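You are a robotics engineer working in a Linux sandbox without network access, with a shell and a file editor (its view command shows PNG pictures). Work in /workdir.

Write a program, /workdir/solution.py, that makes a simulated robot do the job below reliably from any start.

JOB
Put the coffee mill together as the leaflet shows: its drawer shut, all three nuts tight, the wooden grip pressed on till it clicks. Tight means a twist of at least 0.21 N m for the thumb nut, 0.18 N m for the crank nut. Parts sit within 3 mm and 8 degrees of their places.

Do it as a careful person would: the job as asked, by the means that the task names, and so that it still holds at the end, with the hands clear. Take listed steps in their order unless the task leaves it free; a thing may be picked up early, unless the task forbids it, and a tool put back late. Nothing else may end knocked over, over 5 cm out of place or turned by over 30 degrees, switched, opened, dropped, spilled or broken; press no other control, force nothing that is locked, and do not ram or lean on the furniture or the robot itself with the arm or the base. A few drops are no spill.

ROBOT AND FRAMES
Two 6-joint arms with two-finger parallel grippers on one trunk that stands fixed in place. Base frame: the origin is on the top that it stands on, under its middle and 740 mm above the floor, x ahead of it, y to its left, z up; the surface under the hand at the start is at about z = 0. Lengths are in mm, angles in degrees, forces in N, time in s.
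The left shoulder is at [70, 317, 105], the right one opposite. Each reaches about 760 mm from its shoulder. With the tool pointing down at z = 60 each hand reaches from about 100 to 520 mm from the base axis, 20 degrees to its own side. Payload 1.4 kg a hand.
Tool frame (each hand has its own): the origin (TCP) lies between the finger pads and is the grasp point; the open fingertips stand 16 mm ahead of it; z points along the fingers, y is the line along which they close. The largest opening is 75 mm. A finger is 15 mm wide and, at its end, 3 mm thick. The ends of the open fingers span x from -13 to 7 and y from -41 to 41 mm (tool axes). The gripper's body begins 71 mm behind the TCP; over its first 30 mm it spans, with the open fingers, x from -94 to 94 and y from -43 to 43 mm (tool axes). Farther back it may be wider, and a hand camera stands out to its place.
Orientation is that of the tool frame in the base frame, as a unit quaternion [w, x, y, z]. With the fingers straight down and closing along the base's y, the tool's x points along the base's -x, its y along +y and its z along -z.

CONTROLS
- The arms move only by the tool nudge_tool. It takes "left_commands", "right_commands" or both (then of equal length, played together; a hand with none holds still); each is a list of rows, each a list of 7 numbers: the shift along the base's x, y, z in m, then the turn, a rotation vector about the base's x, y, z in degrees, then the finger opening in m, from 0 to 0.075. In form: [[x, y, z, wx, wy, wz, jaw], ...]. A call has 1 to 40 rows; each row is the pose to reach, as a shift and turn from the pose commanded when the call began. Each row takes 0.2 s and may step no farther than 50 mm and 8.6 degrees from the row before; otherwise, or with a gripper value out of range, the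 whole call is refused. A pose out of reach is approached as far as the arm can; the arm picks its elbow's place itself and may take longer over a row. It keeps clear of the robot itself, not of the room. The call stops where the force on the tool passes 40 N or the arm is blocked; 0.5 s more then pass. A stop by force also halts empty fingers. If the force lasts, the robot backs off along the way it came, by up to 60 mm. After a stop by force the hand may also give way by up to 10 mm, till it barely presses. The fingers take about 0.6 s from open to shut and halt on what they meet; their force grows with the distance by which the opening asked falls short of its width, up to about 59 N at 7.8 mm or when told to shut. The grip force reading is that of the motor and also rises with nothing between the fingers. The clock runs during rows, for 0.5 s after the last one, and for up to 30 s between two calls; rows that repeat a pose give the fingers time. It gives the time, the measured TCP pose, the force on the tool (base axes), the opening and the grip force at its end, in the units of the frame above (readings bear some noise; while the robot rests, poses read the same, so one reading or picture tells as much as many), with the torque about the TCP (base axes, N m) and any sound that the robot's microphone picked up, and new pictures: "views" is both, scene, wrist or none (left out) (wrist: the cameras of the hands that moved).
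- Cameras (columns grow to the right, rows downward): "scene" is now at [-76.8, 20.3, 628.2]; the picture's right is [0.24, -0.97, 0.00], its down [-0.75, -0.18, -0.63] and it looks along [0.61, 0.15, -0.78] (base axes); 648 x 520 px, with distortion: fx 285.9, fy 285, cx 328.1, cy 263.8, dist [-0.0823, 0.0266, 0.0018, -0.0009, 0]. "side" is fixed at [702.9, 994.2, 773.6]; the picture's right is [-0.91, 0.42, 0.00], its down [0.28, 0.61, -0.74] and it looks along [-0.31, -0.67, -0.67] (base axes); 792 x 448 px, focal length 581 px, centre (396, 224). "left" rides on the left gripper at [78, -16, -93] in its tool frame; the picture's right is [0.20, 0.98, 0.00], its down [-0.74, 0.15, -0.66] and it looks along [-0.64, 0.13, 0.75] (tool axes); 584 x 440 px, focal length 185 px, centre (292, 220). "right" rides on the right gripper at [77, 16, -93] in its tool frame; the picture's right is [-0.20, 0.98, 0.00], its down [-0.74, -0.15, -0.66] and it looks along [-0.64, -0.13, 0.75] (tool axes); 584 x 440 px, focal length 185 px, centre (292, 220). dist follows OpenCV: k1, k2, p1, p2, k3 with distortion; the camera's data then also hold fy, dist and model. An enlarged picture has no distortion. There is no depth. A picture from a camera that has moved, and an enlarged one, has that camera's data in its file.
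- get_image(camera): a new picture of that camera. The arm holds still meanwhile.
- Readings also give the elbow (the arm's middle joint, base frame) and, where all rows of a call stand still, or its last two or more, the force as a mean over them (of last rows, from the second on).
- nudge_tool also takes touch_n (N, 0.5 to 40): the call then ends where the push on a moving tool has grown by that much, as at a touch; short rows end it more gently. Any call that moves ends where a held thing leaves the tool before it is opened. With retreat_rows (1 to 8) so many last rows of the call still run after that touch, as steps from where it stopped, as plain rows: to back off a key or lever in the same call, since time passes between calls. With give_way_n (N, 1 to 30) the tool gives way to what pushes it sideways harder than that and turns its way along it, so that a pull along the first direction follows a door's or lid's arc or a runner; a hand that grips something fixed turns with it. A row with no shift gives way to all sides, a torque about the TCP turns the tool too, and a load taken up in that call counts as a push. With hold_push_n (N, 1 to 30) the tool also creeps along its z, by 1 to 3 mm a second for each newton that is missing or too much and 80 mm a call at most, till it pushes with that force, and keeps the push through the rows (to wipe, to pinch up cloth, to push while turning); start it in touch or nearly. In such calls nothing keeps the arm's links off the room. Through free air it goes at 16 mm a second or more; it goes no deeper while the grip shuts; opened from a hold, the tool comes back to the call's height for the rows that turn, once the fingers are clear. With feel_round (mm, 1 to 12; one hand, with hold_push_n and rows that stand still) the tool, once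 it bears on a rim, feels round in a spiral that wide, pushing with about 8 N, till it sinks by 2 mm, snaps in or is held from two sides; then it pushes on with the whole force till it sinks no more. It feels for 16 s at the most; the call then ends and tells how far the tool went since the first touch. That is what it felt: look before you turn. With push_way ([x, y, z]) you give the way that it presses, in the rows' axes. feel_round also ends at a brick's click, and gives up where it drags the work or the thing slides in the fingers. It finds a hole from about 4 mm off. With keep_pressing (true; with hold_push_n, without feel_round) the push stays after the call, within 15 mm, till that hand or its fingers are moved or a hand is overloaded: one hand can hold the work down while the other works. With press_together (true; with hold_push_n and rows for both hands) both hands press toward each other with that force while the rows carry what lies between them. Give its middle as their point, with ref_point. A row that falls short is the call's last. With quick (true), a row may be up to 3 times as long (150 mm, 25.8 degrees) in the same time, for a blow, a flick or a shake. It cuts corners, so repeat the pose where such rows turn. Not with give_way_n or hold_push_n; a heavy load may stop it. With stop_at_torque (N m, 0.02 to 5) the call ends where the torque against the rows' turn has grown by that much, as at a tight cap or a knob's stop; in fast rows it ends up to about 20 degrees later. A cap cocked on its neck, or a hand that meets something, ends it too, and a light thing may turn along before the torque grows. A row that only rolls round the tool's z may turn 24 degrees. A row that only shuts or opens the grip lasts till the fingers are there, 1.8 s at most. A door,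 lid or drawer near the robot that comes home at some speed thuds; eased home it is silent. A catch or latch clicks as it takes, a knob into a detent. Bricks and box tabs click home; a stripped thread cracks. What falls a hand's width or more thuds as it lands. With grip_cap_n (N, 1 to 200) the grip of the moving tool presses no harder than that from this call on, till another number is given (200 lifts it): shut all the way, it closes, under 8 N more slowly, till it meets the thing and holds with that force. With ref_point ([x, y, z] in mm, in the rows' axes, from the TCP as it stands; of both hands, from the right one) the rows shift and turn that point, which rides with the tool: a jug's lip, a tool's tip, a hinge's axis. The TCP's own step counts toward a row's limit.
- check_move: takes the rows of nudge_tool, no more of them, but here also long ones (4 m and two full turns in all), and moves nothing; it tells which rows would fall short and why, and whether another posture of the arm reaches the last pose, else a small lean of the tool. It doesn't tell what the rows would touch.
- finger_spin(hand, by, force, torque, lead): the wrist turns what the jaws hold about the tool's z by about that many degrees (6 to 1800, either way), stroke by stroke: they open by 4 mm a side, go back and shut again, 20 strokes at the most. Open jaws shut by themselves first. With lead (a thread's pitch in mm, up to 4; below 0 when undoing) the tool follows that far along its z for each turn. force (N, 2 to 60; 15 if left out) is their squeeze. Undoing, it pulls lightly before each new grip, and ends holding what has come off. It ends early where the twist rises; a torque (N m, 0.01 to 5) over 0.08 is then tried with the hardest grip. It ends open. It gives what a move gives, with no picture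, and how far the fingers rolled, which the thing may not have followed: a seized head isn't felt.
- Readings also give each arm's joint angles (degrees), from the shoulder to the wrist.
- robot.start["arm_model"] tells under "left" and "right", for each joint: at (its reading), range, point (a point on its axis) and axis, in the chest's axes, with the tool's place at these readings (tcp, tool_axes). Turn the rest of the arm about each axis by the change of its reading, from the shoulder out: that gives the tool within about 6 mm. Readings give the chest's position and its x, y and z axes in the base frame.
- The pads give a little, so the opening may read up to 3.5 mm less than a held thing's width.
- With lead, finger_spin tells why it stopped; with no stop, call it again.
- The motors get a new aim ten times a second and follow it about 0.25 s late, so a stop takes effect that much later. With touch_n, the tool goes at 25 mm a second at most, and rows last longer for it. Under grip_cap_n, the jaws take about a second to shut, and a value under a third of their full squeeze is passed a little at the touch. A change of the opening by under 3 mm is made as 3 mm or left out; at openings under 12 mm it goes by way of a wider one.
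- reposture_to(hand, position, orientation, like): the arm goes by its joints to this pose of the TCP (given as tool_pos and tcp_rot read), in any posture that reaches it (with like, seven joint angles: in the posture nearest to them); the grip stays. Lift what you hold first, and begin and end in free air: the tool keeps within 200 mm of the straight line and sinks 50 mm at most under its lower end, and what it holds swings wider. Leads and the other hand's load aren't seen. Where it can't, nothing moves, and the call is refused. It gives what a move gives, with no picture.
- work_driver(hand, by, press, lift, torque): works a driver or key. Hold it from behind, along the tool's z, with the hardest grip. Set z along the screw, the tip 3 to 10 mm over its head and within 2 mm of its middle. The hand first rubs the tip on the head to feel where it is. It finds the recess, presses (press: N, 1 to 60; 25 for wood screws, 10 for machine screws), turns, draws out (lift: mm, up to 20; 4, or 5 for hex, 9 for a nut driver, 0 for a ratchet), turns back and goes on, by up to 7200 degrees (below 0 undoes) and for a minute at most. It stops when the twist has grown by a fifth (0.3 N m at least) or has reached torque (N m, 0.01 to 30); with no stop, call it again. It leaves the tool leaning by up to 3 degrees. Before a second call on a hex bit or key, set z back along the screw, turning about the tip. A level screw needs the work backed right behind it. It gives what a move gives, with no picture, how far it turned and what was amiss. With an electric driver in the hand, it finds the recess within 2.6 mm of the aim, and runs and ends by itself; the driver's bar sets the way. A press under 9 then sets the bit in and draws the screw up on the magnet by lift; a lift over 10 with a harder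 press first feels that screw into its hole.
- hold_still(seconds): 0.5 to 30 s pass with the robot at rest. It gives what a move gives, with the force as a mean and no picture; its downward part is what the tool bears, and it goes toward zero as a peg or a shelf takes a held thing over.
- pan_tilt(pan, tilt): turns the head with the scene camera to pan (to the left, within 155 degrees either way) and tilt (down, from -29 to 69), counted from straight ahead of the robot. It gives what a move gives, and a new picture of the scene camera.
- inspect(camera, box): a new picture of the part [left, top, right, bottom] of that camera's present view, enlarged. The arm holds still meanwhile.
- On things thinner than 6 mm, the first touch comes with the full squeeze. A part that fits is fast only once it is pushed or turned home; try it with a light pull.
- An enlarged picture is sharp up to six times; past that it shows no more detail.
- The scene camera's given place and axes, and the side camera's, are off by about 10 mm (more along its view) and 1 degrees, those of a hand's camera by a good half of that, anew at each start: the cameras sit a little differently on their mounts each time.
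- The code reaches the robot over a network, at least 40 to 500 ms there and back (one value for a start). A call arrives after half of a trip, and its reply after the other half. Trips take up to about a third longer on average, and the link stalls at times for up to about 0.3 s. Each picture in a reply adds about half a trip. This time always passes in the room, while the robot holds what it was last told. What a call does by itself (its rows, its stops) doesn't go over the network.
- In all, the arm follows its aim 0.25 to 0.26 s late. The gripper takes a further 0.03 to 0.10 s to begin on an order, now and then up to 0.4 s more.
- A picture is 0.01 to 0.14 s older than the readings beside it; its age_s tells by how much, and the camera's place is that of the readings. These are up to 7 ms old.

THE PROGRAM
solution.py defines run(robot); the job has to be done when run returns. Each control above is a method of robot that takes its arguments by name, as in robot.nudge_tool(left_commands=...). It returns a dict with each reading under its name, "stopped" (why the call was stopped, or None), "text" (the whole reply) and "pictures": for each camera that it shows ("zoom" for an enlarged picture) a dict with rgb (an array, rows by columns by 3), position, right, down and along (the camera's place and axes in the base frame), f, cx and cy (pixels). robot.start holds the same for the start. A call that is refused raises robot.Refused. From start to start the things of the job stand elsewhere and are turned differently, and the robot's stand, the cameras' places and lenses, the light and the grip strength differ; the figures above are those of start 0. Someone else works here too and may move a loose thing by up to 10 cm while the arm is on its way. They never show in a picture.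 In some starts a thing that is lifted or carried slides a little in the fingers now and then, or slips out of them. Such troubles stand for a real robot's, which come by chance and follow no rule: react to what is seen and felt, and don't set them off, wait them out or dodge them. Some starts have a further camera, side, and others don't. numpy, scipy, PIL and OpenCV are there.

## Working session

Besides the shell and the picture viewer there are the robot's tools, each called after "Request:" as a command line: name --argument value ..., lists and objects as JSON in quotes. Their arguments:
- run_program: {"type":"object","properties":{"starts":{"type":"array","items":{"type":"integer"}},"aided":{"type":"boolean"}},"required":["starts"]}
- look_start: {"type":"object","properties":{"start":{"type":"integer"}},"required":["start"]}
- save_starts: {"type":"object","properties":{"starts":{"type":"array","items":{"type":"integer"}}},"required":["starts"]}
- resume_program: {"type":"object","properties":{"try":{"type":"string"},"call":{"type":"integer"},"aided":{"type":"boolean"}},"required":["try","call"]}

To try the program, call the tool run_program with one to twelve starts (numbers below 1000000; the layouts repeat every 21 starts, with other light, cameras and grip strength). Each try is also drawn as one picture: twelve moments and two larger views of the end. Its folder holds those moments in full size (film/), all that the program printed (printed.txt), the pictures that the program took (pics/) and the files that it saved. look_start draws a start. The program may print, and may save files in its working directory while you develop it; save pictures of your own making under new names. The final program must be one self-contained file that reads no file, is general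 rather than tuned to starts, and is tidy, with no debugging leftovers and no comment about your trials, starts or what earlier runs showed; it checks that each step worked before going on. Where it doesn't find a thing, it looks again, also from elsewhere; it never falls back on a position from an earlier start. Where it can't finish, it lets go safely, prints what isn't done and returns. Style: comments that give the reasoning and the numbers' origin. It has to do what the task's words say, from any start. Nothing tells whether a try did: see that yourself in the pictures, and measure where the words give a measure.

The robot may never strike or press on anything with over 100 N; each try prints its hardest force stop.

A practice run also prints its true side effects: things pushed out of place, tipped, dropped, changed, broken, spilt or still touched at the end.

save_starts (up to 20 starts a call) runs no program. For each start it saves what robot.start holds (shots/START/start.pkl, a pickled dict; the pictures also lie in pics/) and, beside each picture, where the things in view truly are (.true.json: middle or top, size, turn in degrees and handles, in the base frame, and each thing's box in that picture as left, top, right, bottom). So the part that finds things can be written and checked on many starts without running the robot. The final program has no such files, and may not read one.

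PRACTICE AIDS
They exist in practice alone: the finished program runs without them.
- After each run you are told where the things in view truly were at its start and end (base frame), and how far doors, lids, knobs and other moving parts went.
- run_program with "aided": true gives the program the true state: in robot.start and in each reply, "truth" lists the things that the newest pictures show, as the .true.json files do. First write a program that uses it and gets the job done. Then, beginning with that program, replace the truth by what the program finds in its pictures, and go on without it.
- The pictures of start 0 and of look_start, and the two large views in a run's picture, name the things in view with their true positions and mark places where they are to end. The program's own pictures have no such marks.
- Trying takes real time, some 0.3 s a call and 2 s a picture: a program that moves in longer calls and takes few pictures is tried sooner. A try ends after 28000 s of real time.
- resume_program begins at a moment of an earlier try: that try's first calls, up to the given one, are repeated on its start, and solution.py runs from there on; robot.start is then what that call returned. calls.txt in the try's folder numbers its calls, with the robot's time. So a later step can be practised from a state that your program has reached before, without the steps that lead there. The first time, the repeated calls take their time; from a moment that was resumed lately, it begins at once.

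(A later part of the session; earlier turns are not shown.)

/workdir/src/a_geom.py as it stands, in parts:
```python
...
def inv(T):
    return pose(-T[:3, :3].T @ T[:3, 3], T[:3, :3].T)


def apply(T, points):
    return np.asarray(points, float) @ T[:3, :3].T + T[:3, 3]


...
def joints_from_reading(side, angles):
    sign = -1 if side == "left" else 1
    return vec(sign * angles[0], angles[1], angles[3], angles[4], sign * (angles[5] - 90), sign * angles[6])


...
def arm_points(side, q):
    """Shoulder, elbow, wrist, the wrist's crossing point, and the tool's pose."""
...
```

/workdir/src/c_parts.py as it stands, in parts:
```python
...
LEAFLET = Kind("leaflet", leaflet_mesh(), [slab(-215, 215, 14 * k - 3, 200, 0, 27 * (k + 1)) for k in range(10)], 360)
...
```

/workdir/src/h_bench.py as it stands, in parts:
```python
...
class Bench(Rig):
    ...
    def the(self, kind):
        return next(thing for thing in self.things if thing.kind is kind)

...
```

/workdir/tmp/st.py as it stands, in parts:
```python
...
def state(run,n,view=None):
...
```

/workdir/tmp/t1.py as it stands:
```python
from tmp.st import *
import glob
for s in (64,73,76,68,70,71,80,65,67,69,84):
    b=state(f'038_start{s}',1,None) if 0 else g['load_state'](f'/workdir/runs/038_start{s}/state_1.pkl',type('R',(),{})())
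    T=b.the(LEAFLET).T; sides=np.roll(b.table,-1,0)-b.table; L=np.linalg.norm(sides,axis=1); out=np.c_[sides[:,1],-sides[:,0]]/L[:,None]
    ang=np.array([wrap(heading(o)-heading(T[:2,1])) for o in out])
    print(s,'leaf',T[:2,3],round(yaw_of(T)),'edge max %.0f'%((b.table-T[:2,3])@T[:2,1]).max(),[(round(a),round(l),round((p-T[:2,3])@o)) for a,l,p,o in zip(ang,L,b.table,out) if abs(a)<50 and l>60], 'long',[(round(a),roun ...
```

```bash
cd /workdir && sed -i "s/b=state(f'038_start{s}',1,None).*/b=state(f'038_start{s}',1)/" tmp/t1.py && ./py tmp/t1.py; grep "^#221 " runs/038_start65/replies.txt | cut -c330-700; cat > tmp/t2.py <<'EOF'
from tmp.st import *
b=state('038_start65',5); q=joints_from_reading('right',[33.4,-36.4,0,100,70,90,0]); sh,el,wr,cr,T=arm_points('right',q); print(sh,el,wr,cr)
L=b.the(LEAFLET).T; print(apply(inv(L),np.array([sh,el,wr,cr]))); print(b.table.round())
EOF
./py tmp/t2.py
```

```text
64 leaf [589.68 165.96] -128 edge max 313 [(-6, 124, 265), (-6, 336, 260), (-6, 104, 259), (-5, 764, 259)] long [(98, 377), (174, 502), (-132, 506), (-95, 319), (-6, 336), (-5, 764)]
73 leaf [565.76 187.5 ] -126 edge max 305 [(-9, 254, 313), (-9, 129, 312), (-9, 194, 311), (-1, 644, 294)] long [(89, 396), (170, 906), (-100, 356), (-1, 644)]
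76 leaf [650.31 232.07] -142 edge max 325 [(-37, 142, 683), (7, 617, 235), (7, 580, 234)] long [(154, 300), (-173, 337), (-92, 811), (7, 617), (7, 580)]
68 leaf [ 650.36 -247.5 ] 180 edge max 280 [(-31, 93, 571), (-12, 150, 391), (1, 215, 274), (1, 141, 273), (1, 75, 272), (7, 631, 261)] long [(92, 306), (-180, 1142), (-93, 815), (7, 631)]
70 leaf [685.81 136.69] -130 edge max 272 [(-6, 507, 259), (-3, 610, 249)] long [(100, 380), (174, 687), (-120, 574), (-6, 507), (-3, 610)]
71 leaf [663.02  35.18] -138 edge max 267 [(4, 951, 228), (4, 77, 229)] long [(-176, 879), (-113, 565), (-52, 323), (4, 951)]
80 leaf [676.5  180.66] -118 edge max 275 [(-16, 181, 324), (-15, 477, 308), (4, 558, 263)] long [(91, 364), (165, 669), (-137, 603), (-15, 477), (4, 558)]
65 leaf [ 559.4  -138.06] -178 edge max 293 [(-2, 334, 294), (-2, 203, 293), (-2, 121, 293), (13, 541, 286)] long [(88, 597), (178, 428), (178, 784), (-88, 896), (-2, 334), (13, 541)]
67 leaf [ 552.89 -224.48] -176 edge max 246 [(-4, 63, 261), (-4, 421, 260), (-4, 121, 258), (5, 667, 233)] long [(86, 543), (175, 565), (176, 473), (-110, 910), (-4, 421), (5, 667)]
69 leaf [ 609.97 -235.03] -174 edge max 223 [(-6, 436, 240), (-5, 121, 238), (0, 718, 222)] long [(86, 375), (174, 553), (175, 802), (-96, 314), (-82, 395), (-6, 436), (0, 718)]
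84 leaf [716.67 245.63] -140 edge max 319 [(5, 518, 249), (5, 292, 249), (10, 530, 239)] long [(-176, 445), (-115, 671), (5, 518), (10, 530)]
s now the measured one'] ('right', [202.3, -171.1, 238.2], [0.3, -0.5, 0.1], 22.1, 0.0, [33.4, -36.4, 0.0, 107.9, 70.1, 79.9, 0.1])
[  76.7  -288.99  105.  ] [ -54.09 -375.23  317.49] [ 106.84 -269.11  480.17] [ 151.58 -239.61  429.14]
[[487.67 133.99 105.  ]
 [621.39 215.61 317.49]
 [456.85 115.18 480.17]
 [411.11  87.26 429.14]]
[[1100. -162.]
 [1097.  435.]
 [1095.  458.]
 [1087.  463.]
 [ 660.  467.]
 [-124.  469.]
 [-152.  468.]
 [-156.  466.]
 [ -95. -428.]
 [ -89. -430.]
 [ -84. -431.]
 [ 250. -431.]
 [ 453. -431.]
 [ 574. -430.]
 [1095. -288.]
 [1099. -244.]]
```

```bash
cd /workdir && grep -B9 -A12 "TROUBLE #273" runs/038_start69/log.txt | cut -c1-150; ./lg 038_start76 "STEP 18" | grep -v "sight_\|TROUBLE.*begin'\]" | sed 's/"[a-z]* joints allow[^"]*"//' | cut -c1-260; grep -n -A32 "def room" src/h_bench.py
```

```text
  > feel_in #261 436s cpu 45 left
        sink #265 True [-0.   0.3 83.5] -> [-0.3 -1.1 77.9] short -0.1 F [1.3, -0.8, 2.1]
        sink #266 True [-0.3 -1.1 77.9] -> [-0.3 -1.4 73.8] short -0.2 F [0.9, -1.3, 0.1]
        sink #267 False [-0.3 -1.4 73.8] -> [-0.4 -1.3 67.3] short 2.3 F [0.9, -2.6, 7.2]
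      sight_seated v91 #270 spindle left 1.0 1.0 2.0 1.0 1.0 2.0 => fit(0.72 n467 s1.1 [ 0.8  0.9 -1.4 -0.1 -0.1 -0.3]) TRUE [-0.1 -0.2 65. ] yaw 88 t
   state 7 call 271
STEP 7 put the thrust washer on #271 452s cpu 45 real 613
      sight_loose v93 #273 hopper cover scene => fit(0.82 n291 s1.2 [ 1.1  0.3 -1.2 -0.1  0.2  2.8]) 
  > take_thing #273 452s cpu 45 thrust washer way(right lean 35 w19 score 20 extra  blk [])
  TROUBLE #273 452s there is no free path ['fit', 'put_on', 'fetch', 'w', 'take_thing', 'begin', 'park', 'travel']
      sight_loose v95 #277 sleeve scene => fit(0.78 n144 s0.7 [-0.2  1.9 -0.4  0.   0.1  0.4]) 
      sight_loose v96 #278 hopper cover scene => fit(0.81 n294 s1.2 [ 1.4  0.  -1.2 -0.1  0.2 -2.2]) 
  > take_thing #278 456s cpu 46 thrust washer way(right lean 35 w19 score 19 extra  blk [])
  TROUBLE #278 456s there is no free path ['fit', 'put_on', 'fetch', 'w', 'take_thing', 'begin', 'park', 'travel']
      sight_loose v98 #282 hopper cover scene => fit(0.82 n294 s1.0 [ 1.1 -0.1 -1.1 -0.1  0.2 -0.5]) 
  > take_thing #282 460s cpu 47 thrust washer way(right lean 35 w19 score 19 extra  blk [])
  TROUBLE #282 460s there is no free path ['fit', 'put_on', 'fetch', 'w', 'take_thing', 'begin', 'park', 'travel']
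      sight_loose v100 #286 hopper cover scene => fit(0.82 n293 s1.3 [ 1.5  0.1 -1.3 -0.1  0.2 -2.1]) 
  > take_thing #286 463s cpu 47 thrust washer way(right lean 35 w19 score 18 extra  blk [])
  TROUBLE #286 463s there is no free path ['fit', 'put_on', 'fetch', 'w', 'take_thing', 'begin', 'park', 'travel']
      sight_loose v102 #290 hopper cover scene => fit(0.82 n291 s1.2 [ 1.2 -0.1 -1.2 -0.1  0.2  2.5]) 
  > take_thing #290 466s cpu 48 thrust washer way(right lean 35 w19 score 18 extra  blk [])
STEP 18 press the wooden grip on #686 1202s cpu 71 real 2336
 > take_thing #688 1202s cpu 72 wooden grip way(left lean 86 w38 score 0 extra blk [])
 > take_thing #691 1208s cpu 74 wooden grip way(left lean 86 w38 score -0 extra blk [])
 > take_thing #693 1208s cpu 76 wooden grip way(right lean 86 w38 score 0 extra blk [])
 > take_thing #697 1214s cpu 77 wooden grip way(right lean 87 w38 score -0 extra blk [])
 > take_thing #699 1214s cpu 79 wooden grip way(left lean 86 w38 score 1 extra blk [])
 > take_thing #701 1214s cpu 80 wooden grip way(left lean 86 w38 score 1 extra blk [])
 !! #706 1227s nudge_tool None ["left hand out of reach, approached as far as the arm can: row 2 (row 2: the arm would meet the robot's body; short by 5.0 mm and 0.0 degr
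 TROUBLE #706 1227s the arm would meet the robot ['fit_grip', 'put_on', 'fetch', 'shift', 'w', 'take_thing', 'come_in', 'line', 'glide', 'play']
 > take_thing #710 1229s cpu 82 wooden grip way(left lean 86 w38 score -2 extra blk [])
 > take_thing #712 1229s cpu 83 wooden grip way(left lean 86 w38 score -0 extra blk [])
 > take_thing #714 1229s cpu 85 wooden grip way(left lean 86 w38 score -3 extra blk [])
 > take_thing #716 1229s cpu 86 wooden grip way(left lean 86 w38 score -1 extra blk [])
 > take_thing #718 1229s cpu 87 wooden grip way(left lean 86 w38 score -6 extra blk [])
 > rake #720 1229s cpu 88 wooden grip way(right lean 112 w0 score 16 extra blk [])
 !! #721 1239s nudge_tool None ["left hand out of reach, approached as far as the arm can: row 1 (row 1: the arm would meet the robot's body; short by 12.0 mm and 0.0 deg
 TROUBLE #721 1239s the arm would meet the robot ['fit_grip', 'put_on', 'fetch', 'shift', 'w', 'rake', 'begin', 'park', 'travel', 'follow', 'glide', 'play']
 > rake #725 1241s cpu 89 wooden grip way(right lean 90 w0 score 12 extra blk [])
 !! #726 1243s nudge_tool None ["left hand out of reach, approached as far as the arm can: row 1 (row 1: the arm would meet the robot's body; short by 12.0 mm and 0.0 deg
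 TROUBLE #726 1243s the arm would meet the robot ['fit_grip', 'put_on', 'fetch', 'shift', 'w', 'rake', 'begin', 'park', 'travel', 'follow', 'glide', 'play']
 > rake #730 1245s cpu 91 wooden grip way(left lean 102 w0 score 12 extra blk [])
 > rake #732 1245s cpu 92 wooden grip way(left lean 90 w0 score 12 extra blk [])
 !! #737 1250s nudge_tool None ["left hand out of reach, approached as far as the arm can: row 1 (row 1: the arm would meet the robot's body; short by 12.0 mm and 0.0 deg
 TROUBLE #737 1250s the arm would meet the robot ['fit_grip', 'put_on', 'fetch', 'shift', 'w', 'rake', 'approach', 'travel', 'follow', 'glide', 'play']
 > rake #741 1252s cpu 93 wooden grip way(left lean 110 w0 score 11 extra blk [])
 > take_thing #754 1267s cpu 95 wooden grip way(left lean 65 w24 score 14 extra blk [])
 > feel_in #767 1287s cpu 97 left
 TROUBLE #776 1301s there is no free path ['fit_grip', 'begin', 'park', 'travel']
 TROUBLE #781 1303s there is no free path ['fit_grip', 'begin', 'park', 'travel']
FAILED #781 1303s there is no free path
END drawer TRUE [ 1.8 -55.8 14. ] yaw 0 tilt 0
END cone burr TRUE [ 1.3 1.1 93. ] yaw 141 tilt 1
END spindle TRUE [ 0.7 1.9 65. ] yaw -3 tilt 1
END wooden grip TRUE [ -0.7 73.6 187. ] yaw -50 tilt 1
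END thumb nut TRUE [60.8 -0.2 95. ] yaw 178 tilt 0
END hopper cover TRUE [ -0.1 1.2 141. ] yaw -179 tilt 1
END sleeve TRUE [ -0.1 1.2 115. ] yaw 21 tilt 1
END lock ring TRUE [ -0.6 3.4 170. ] yaw -43 tilt 1
END crank arm TRUE [ -0.3 3.6 176. ] yaw 90 tilt 1
END thumb nut TRUE [-59.7 -0.3 95. ] yaw 124 tilt 0
END thrust washer TRUE [ 1.3 1.1 85. ] yaw 95 tilt 1
END outer burr TRUE [ 0.6 0.5 81. ] yaw 58 tilt 0
END hopper TRUE [ 1.3 1.1 89. ] yaw 180 tilt 0
END grind ring TRUE [ 0. 2.6 157. ] yaw -29 tilt 1
END crank nut TRUE [ 0.1 4. 192. ] yaw -167 tilt 1
FINISHED #786 1307s rss 190 cpu 98 real 2505

88:    def room(self, arm, skip=(), extra=()):
89-        other = arm.other
90-        blocks = [thing.blocks() for thing in self.things if thing not in skip and thing is not arm.held]
91-        return Room(arm.side, self.bearings.mount(arm.side)[:3, 3], blocks + list(extra),
92-                    self.arm_balls(other.side, other.true_q, other.gap), self.surroundings())
93-
94-    def travel(self, arm, T, jaw=None, pace=1.0):
95-        """Go to a pose by a path that keeps clear of everything."""
96-        load = None
97-        if arm.held:
98-            load = balls_of(arm.held.kind)
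99-            load[:, :3] = apply(arm.hold, load[:, :3])
100-        goal = solve_arm(arm.side, T)
101-        path = None if goal is None else self.room(arm).path(arm.true_q, goal, arm.gap if jaw is None else max(arm.gap, jaw), load)
102-        if path is None:
103-            raise Trouble("there is no free path")
104-        arm.follow(path, pace, jaw, rest=1)
105-
106-    def others_than(self, *things, near=None):
107-        """The meshes that may hide something near a point."""
108-        return [(other.kind.mesh, other.T) for other in self.things
109-                if other not in things and norm((other.middle - near)[:2]) < 140 + other.kind.radius]
110-
111-    def look(self, name, points=None, around=0.0):
112-        return self.blank_arms(super().look(name, points, around))
113-
114-    def look_at(self, thing, name, around):
115-        return self.look(name, apply(thing.T, thing.kind.mesh.points), max(around, thing.kind.margin))
116-
117-    def blank_arms(self, view):
118-        for side, arm in self.arms.items():
119-            links, T = link_balls(side, arm.true_q)
120-            hand = hand_balls(arm.gap, self.bearings.mount(side)[:3, 3])
```

```bash
cd /workdir && for s in 67 69; do grep -B4 -A6 "missed the drawer" runs/038_start$s/log.txt | cut -c1-150; n=$(grep "missed the drawer" runs/038_start$s/log.txt | sed 's/.*TROUBLE #\([0-9]*\).*/\1/'); grep "^#\($((n-4))\|$((n-3))\|$((n-2))\|$((n-1))\) " runs/038_start$s/replies.txt | sed 's/"[a-z]* joints allow[^"]*"//' | cut -c1-200; done; grep -B12 -A8 "lost the crank nut" runs/038_start70/log.txt | cut -c1-200;  grep -B6 -A12 "TROUBLE #674" runs/038_start68/log.txt | cut -c1-200
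```

```text
      sight_held v44 #75 left => fit(0.61 n185 s0.5 [ 0.1  0.1 -0.  -0.2  0.2 -0.5]) 
        sink #77 True [  33.1 -264.1    4.8] -> [  33.1 -263.6    1.3] short 0.7 F [-0.1, -0.7, 1.4]
  > take_thing #79 102s cpu 21 drawer way(left lean 30 w8 score 13 extra  blk [])
      sight_loose v45 #81 drawer left => fit(0.65 n549 s2.8 [-0.3 -0.7 -2.8  0.2  0.1 -0.2]) 
  TROUBLE #85 111s the fingers missed the drawer ['insert_drawer', 'fetch', 'w', 'take_thing', 'close_on']
      sight_loose v47 #89 hopper cover scene => fit(0.82 n341 s1.0 [ 1.9 -0.  -1.5 -0.1  0.1  0.8]) 
      sight_loose v48 #90 crank arm scene => fit(0.82 n469 s0.8 [ 1.3  0.2 -0.9 -0.1  0.1  0. ]) 
  > take_thing #90 113s cpu 22 drawer way(left lean 45 w8 score 13 extra  blk [])
      sight_loose v49 #92 drawer left => fit(0.65 n488 s2.3 [ 0.1  0.9 -1.8  0.1  0.4 -0.5]) 
      sight_held v50 #96 left => fit(0.66 n462 s1.0 [-0.   0.4  0.8  0.2  0.9  0.1]) 
      sight_held v51 #98 left => fit(0.63 n463 s0.2 [-0.  -0.   0.   0.1 -0.  -0.1]) 
#81 104.7 [196] inspect ['left', 4] [] None
#82 107.3 [199] nudge_tool [7] [] ('left', [538.0, 132.6, 54.2], [-0.5, 1.2, 1.9], 23.9, 0.1, [22.0, 37.0, 0.0, 73.9, 40.6, 102.4, 15.8])
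#83 108.5 [201] nudge_tool [2] [] ('left', [538.9, 132.6, 54.0], [1.3, -1.3, 0.9], 10.7, 50.1, [22.0, 37.1, 0.0, 73.8, 40.5, 102.3, 15.8])
#84 109.8 [202] nudge_tool [2] [] ('left', [538.8, 132.6, 53.7], [2.8, -0.9, 1.2], 23.7, 0.0, [21.9, 37.1, 0.0, 73.9, 40.4, 102.0, 15.5])
      sight_held v48 #91 left => fit(0.57 n476 s0.4 [-0.1  0.1 -0.1  0.1  0.1  0.1]) 
        sink #94 True [ -49.6 -210.8    7.2] -> [ -48.7 -210.3    0.4] short 0.0 F [1.0, -1.1, 1.7]
  > take_thing #96 152s cpu 23 drawer way(left lean 30 w8 score 11 extra  blk [])
      sight_loose v49 #98 drawer left => fit(0.67 n549 s1.8 [-2.5 -3.4 -4.  -0.3 -0.  -0.3]) 
  TROUBLE #104 168s the fingers missed the drawer ['insert_drawer', 'fetch', 'w', 'take_thing', 'close_on']
      sight_loose v51 #108 thumb nut scene => fit(0.79 n145 s0.9 [ 1.9 -2.5 -0.  -0.1  0.   0.6]) 
      sight_loose v52 #109 outer burr scene => fit(0.74 n250 s1.0 [ 1.9  0.3 -1.1 -0.1  0.2 -0.4]) 
  > take_thing #109 170s cpu 25 drawer way(left lean 45 w8 score 11 extra  blk [])
      sight_loose v53 #111 drawer left => fit(0.59 n278 s1.4 [ 2.6  1.2 -3.5 -0.3 -0.1 -0.2]) 
      sight_held v54 #116 left => fit(0.60 n460 s0.9 [ 0.1  0.   0.5  1.2 -0.4 -0.2]) 
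      sight_held v55 #118 left => fit(0.62 n467 s0.8 [-0.1 -0.1  0.1 -0.1 -0.2 -0.5]) 
#100 162.8 [271] nudge_tool [2] [] ('left', [485.2, 182.9, 51.1], [2.5, 0.5, 0.6], 23.4, 0.2, [9.0, 32.8, 0.0, 79.8, 55.6, 60.5, -59.1])
#101 163.9 [271] nudge_tool [2] [] ('left', [484.3, 184.1, 50.5], [4.1, -0.3, 0.2], 23.4, 0.1, [8.9, 32.4, 0.0, 80.6, 55.2, 60.5, -59.1])
#102 165.3 [273] nudge_tool [2] [] ('left', [484.3, 183.7, 50.7], [0.7, 0.5, -0.7], 10.9, 59.7, [9.1, 32.4, 0.0, 80.5, 55.2, 60.8, -58.8])
#103 166.5 [273] nudge_tool [2] [] ('left', [484.9, 184.6, 50.5], [-0.8, -0.6, -0.6], 23.8, 0.1, [8.9, 32.4, 0.0, 80.5, 55.2, 60.8, -59.3])
        stroke 9 #617 1014s twist 0.14 gap 26.6 turned 2.21  -39 lag [ 0.1  1.2 -2.4] -0.6 z 196.1 [-1.3  0.2 -0.9] 
        stroke 10 #618 1018s twist 0.10 gap 26.3 turned 2.43  -40 lag [-0.2  1.  -3.6] -0.3 z 195.9 [-1.3  0.2 -0.8] 
        stroke 11 #619 1023s twist 0.09 gap 27.0 turned 2.66  -40 lag [ 0.7  1.3 -3. ] -0.4 z 195.6 [-1.   0.  -0.8] 
        stroke 12 #620 1027s twist 0.09 gap 26.3 turned 2.88  -40 lag [-0.4  0.9 -2.9] -0.4 z 195.4 [-1.2  0.1 -0.9] 
        stroke 13 #621 1031s twist 0.08 gap 26.6 turned 3.10  -40 lag [-0.2  1.3 -3.6] -0.5 z 195.2 [-1.4  0.3 -0.9] 
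        stroke 14 #623 1035s twist 0.04 gap 26.6 turned 3.32  -40 lag [-0.6  0.4 -3.9] -0.4 z 195.0 [-1.5  0.3 -1. ] TRUE [  4.    1.9 194. ] yaw -160 tilt 2
        stroke 15 #624 1039s twist 0.12 gap 26.6 turned 3.54  -40 lag [-0.1  1.6 -3.8] -0.4 z 194.8 [-1.3  0.2 -1. ] 
        stroke 16 #625 1044s twist 0.07 gap 26.6 turned 3.76  -40 lag [-0.3  1.7 -3.8] -0.5 z 194.5 [-1.4  0.3 -1. ] 
        stroke 17 #626 1048s twist 0.06 gap 25.9 turned 3.98  -39 lag [-0.1  0.5 -3.7] -0.7 z 194.3 [-1.5  0.3 -1. ] 
        stroke 18 #627 1052s twist 0.08 gap 26.6 turned 4.20  -40 lag [-0.8  1.7 -4.1] -0.2 z 194.1 [-1.4  0.3 -1. ] 
        stroke 19 #628 1056s twist 0.07 gap 25.9 turned 4.43  -40 lag [-0.5  0.8 -3.7] -0.1 z 193.9 [-1.5  0.3 -1. ] 
        stroke 20 #630 1060s twist 0.05 gap 25.6 turned 4.65  -40 lag [-0.6  2.9 -4.6] -0.3 z 193.7 [-1.2  0.2 -1. ] TRUE [  4.    1.9 193. ] yaw 99 tilt 2
  TROUBLE #636 1072s the fingers lost the crank nut ['fasten_crank_nut', 'fasten', 'w', 'screw']
      sight_seated v181 #640 crank arm scene 1.0 2.0 2.0 5.0 => fit(0.69 n402 s0.9 [ 0.6 -0.6 -0.3 -0.8  0.2  3.3]) TRUE [  1.3   2.8 173. ] yaw 95 tilt 4
  > reach_crank #643 1083s cpu 69 way(right lean 90 w8 score 19 extra  blk [])
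      sight_seated v182 #645 crank arm right 1.0 2.0 2.0 5.0 => fit(0.69 n456 s0.7 [-0.5  0.4  0.1  1.1  0.4  0.4]) TRUE [  1.3   2.8 173. ] yaw 95 tilt 4
  > screw #648 1091s cpu 69 crank nut way(left lean 47 w27 score 44 extra 110 blk []) right
        stroke 21 #649 1096s twist 0.06 gap 27.0 turned 4.95  -55 lag [ 0.7  0.2 -0.9] -0.2 z 193.4 [ 0.6 -0.2 -1. ] 
        stroke 22 #650 1101s twist 0.09 gap 26.3 turned 5.26  -54 lag [ 0.4  0.5 -1.2] -0.8 z 193.1 [ 0.5 -0.1 -1.1] 
        stroke 23 #651 1106s twist 0.09 gap 26.6 turned 5.56  -55 lag [ 0.2  0.5 -1. ] -0.3 z 192.8 [ 0.5 -0.2 -1.1] 
        stroke 24 #653 1113s twist 0.08 gap 27.0 turned 5.86  -55 lag [-0.   1.2 -1.4] -0.3 z 192.5 [ 0.6 -0.1 -1.1] 
        stroke 34 #658 1254s twist 0.12 gap 26.2 turned 5.97  -30 lag [-0.9 -1.2 -1.8] -0.4 z 192.4 [-0.3  0.3 -0.5] 
        stroke 35 #660 1260s twist 0.10 gap 26.2 turned 6.13  -29 lag [-0.4 -0.2 -1.7] -0.8 z 192.3 [-0.3  0.2 -0.1] 
        stroke 36 #662 1265s twist 0.15 gap 26.5 turned 6.30  -29 lag [ 0.1 -1.6 -2.4] -0.5 z 192.1 [-0.3  0.3 -0.3] 
        stroke 37 #664 1272s twist 0.28 gap 26.5 turned 6.46  -29 lag [-0.6 -1.6 -1.9] -0.8 z 191.9 [-0.4  0.4 -0.2] 
        stroke 38 #667 1279s twist 0.20 gap 26.7 turned 6.63  -29 lag [-0.2 -1.1 -1.6] -1.0 z 191.8 [-0.7  0.8 -0.5] TRUE [  4.3  -0.9 191. ] yaw 95 tilt 2
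   !! #669 1286s nudge_tool stopped in row 6 (right hand): the held thing left the tool; the commanded pose is now the measured one ["right joints allow a turn about the tool's z of: [140.0, -100.0]",
  TROUBLE #674 1294s stopped in row 6 (right hand): the held thing left the tool; the commanded pose is now the measured one ['fasten_crank_nut', 'fasten', 'w', 'screw', 'play']
      sight_seated v180 #678 crank arm scene 1.0 2.0 2.0 5.0 => fit(0.74 n381 s2.0 [ 1.1  1.5  0.2  1.  -3.  -4.2]) TRUE [  1.  -1. 177.] yaw -90 tilt 1
  > reach_crank #681 1305s cpu 73 way(left lean 90 w8 score 16 extra  blk [])
      sight_seated v181 #683 crank arm left 1.0 2.0 2.0 5.0 => fit(0.77 n452 s1.3 [-0.2 -1.3 -0.6  1.3 -0.6 -1.9]) TRUE [  1.  -1. 177.] yaw -90 tilt 1
  > screw #686 1314s cpu 73 crank nut way(right lean 47 w27 score 44 extra 120 blk []) left
   !! #688 1318s nudge_tool stopped in row 4 (right hand): the torque grew by the amount asked; the commanded pose is now the measured one ["right joints allow a turn about the tool's z of: [170.0, -7
        stroke 39 #689 1318s twist -0.05 gap 26.2 turned 6.67 TIGHT 44 lag [0. 0. 0.] 0.0 z 191.6 [-0.3  0.6  1.8] TRUE [  3.3  -0.6 191. ] yaw 69 tilt 2
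   !! #692 1323s nudge_tool stopped in row 3 (right hand): the torque grew by the amount asked; the commanded pose is now the measured one ["right joints allow a turn about the tool's z of: [190.0, -5
        stroke 40 #693 1323s twist 0.03 gap 27.0 turned 6.68 TIGHT 57 lag [0. 0. 0.] 0.0 z 191.6 [-0.8  1.3  0. ] TRUE [  3.3  -0.6 191. ] yaw 69 tilt 1
      sight_seated v182 #699 crank nut right 1.0 1.0 2.0 1.0 1.0 2.0 => fit(0.62 n158 s1.4 [-1.6  0.8  1.  -0.2  0.3 -0.3]) TRUE [  0.8  -2.  192. ] yaw 69 tilt 1
   state 18 call 700
STEP 18 press the wooden grip on #700 1334s cpu 74 real 2557
      sight_seated v184 #702 crank arm scene 1.0 2.0 2.0 5.0 => fit(0.80 n190 s1.1 [ 1.2  0.7  0.7 -0.7  0.9 -2.2]) TRUE [  0.9  -1.2 177. ] yaw -95 tilt 1
```

```bash
cd /workdir && ls src && wc -l src/* && cat mk && cat tmp/ed.py
```

```text
a_geom.py
b_mesh.py
c_parts.py
d_vision.py
d_wcolour.py
e_bearings.py
f_room.py
g_rig.py
h_bench.py
i_survey.py
j_grasps.py
k_plan.py
l_hands.py
m_mill.py
x_basic.py
x_dev.py
   187 src/a_geom.py
    94 src/b_mesh.py
   139 src/c_parts.py
   299 src/d_vision.py
   171 src/d_wcolour.py
   133 src/e_bearings.py
   192 src/f_room.py
   184 src/g_rig.py
   247 src/h_bench.py
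   338 src/i_survey.py
   134 src/j_grasps.py
   330 src/k_plan.py
   262 src/l_hands.py
   497 src/m_mill.py
    59 src/x_basic.py
   129 src/x_dev.py
  3395 total
#!/bin/bash
cd /workdir; cat src/[a-w]_*.py src/x_dev.py "$@" > solution.py; python3 -m py_compile solution.py
def sub(p,a,b,n=1):
    p='/workdir/src/'+p+'.py'; s=open(p).read(); assert a in s,(p,a); open(p,'w').write(s.replace(a,b,n))
def cut(p,a,b,new=''):
    """replace from the start of a up to (not including) b"""
    p='/workdir/src/'+p+'.py'; s=open(p).read(); i=s.index(a); j=s.index(b,i) if b else len(s); open(p,'w').write(s[:i]+new+s[j:])
```

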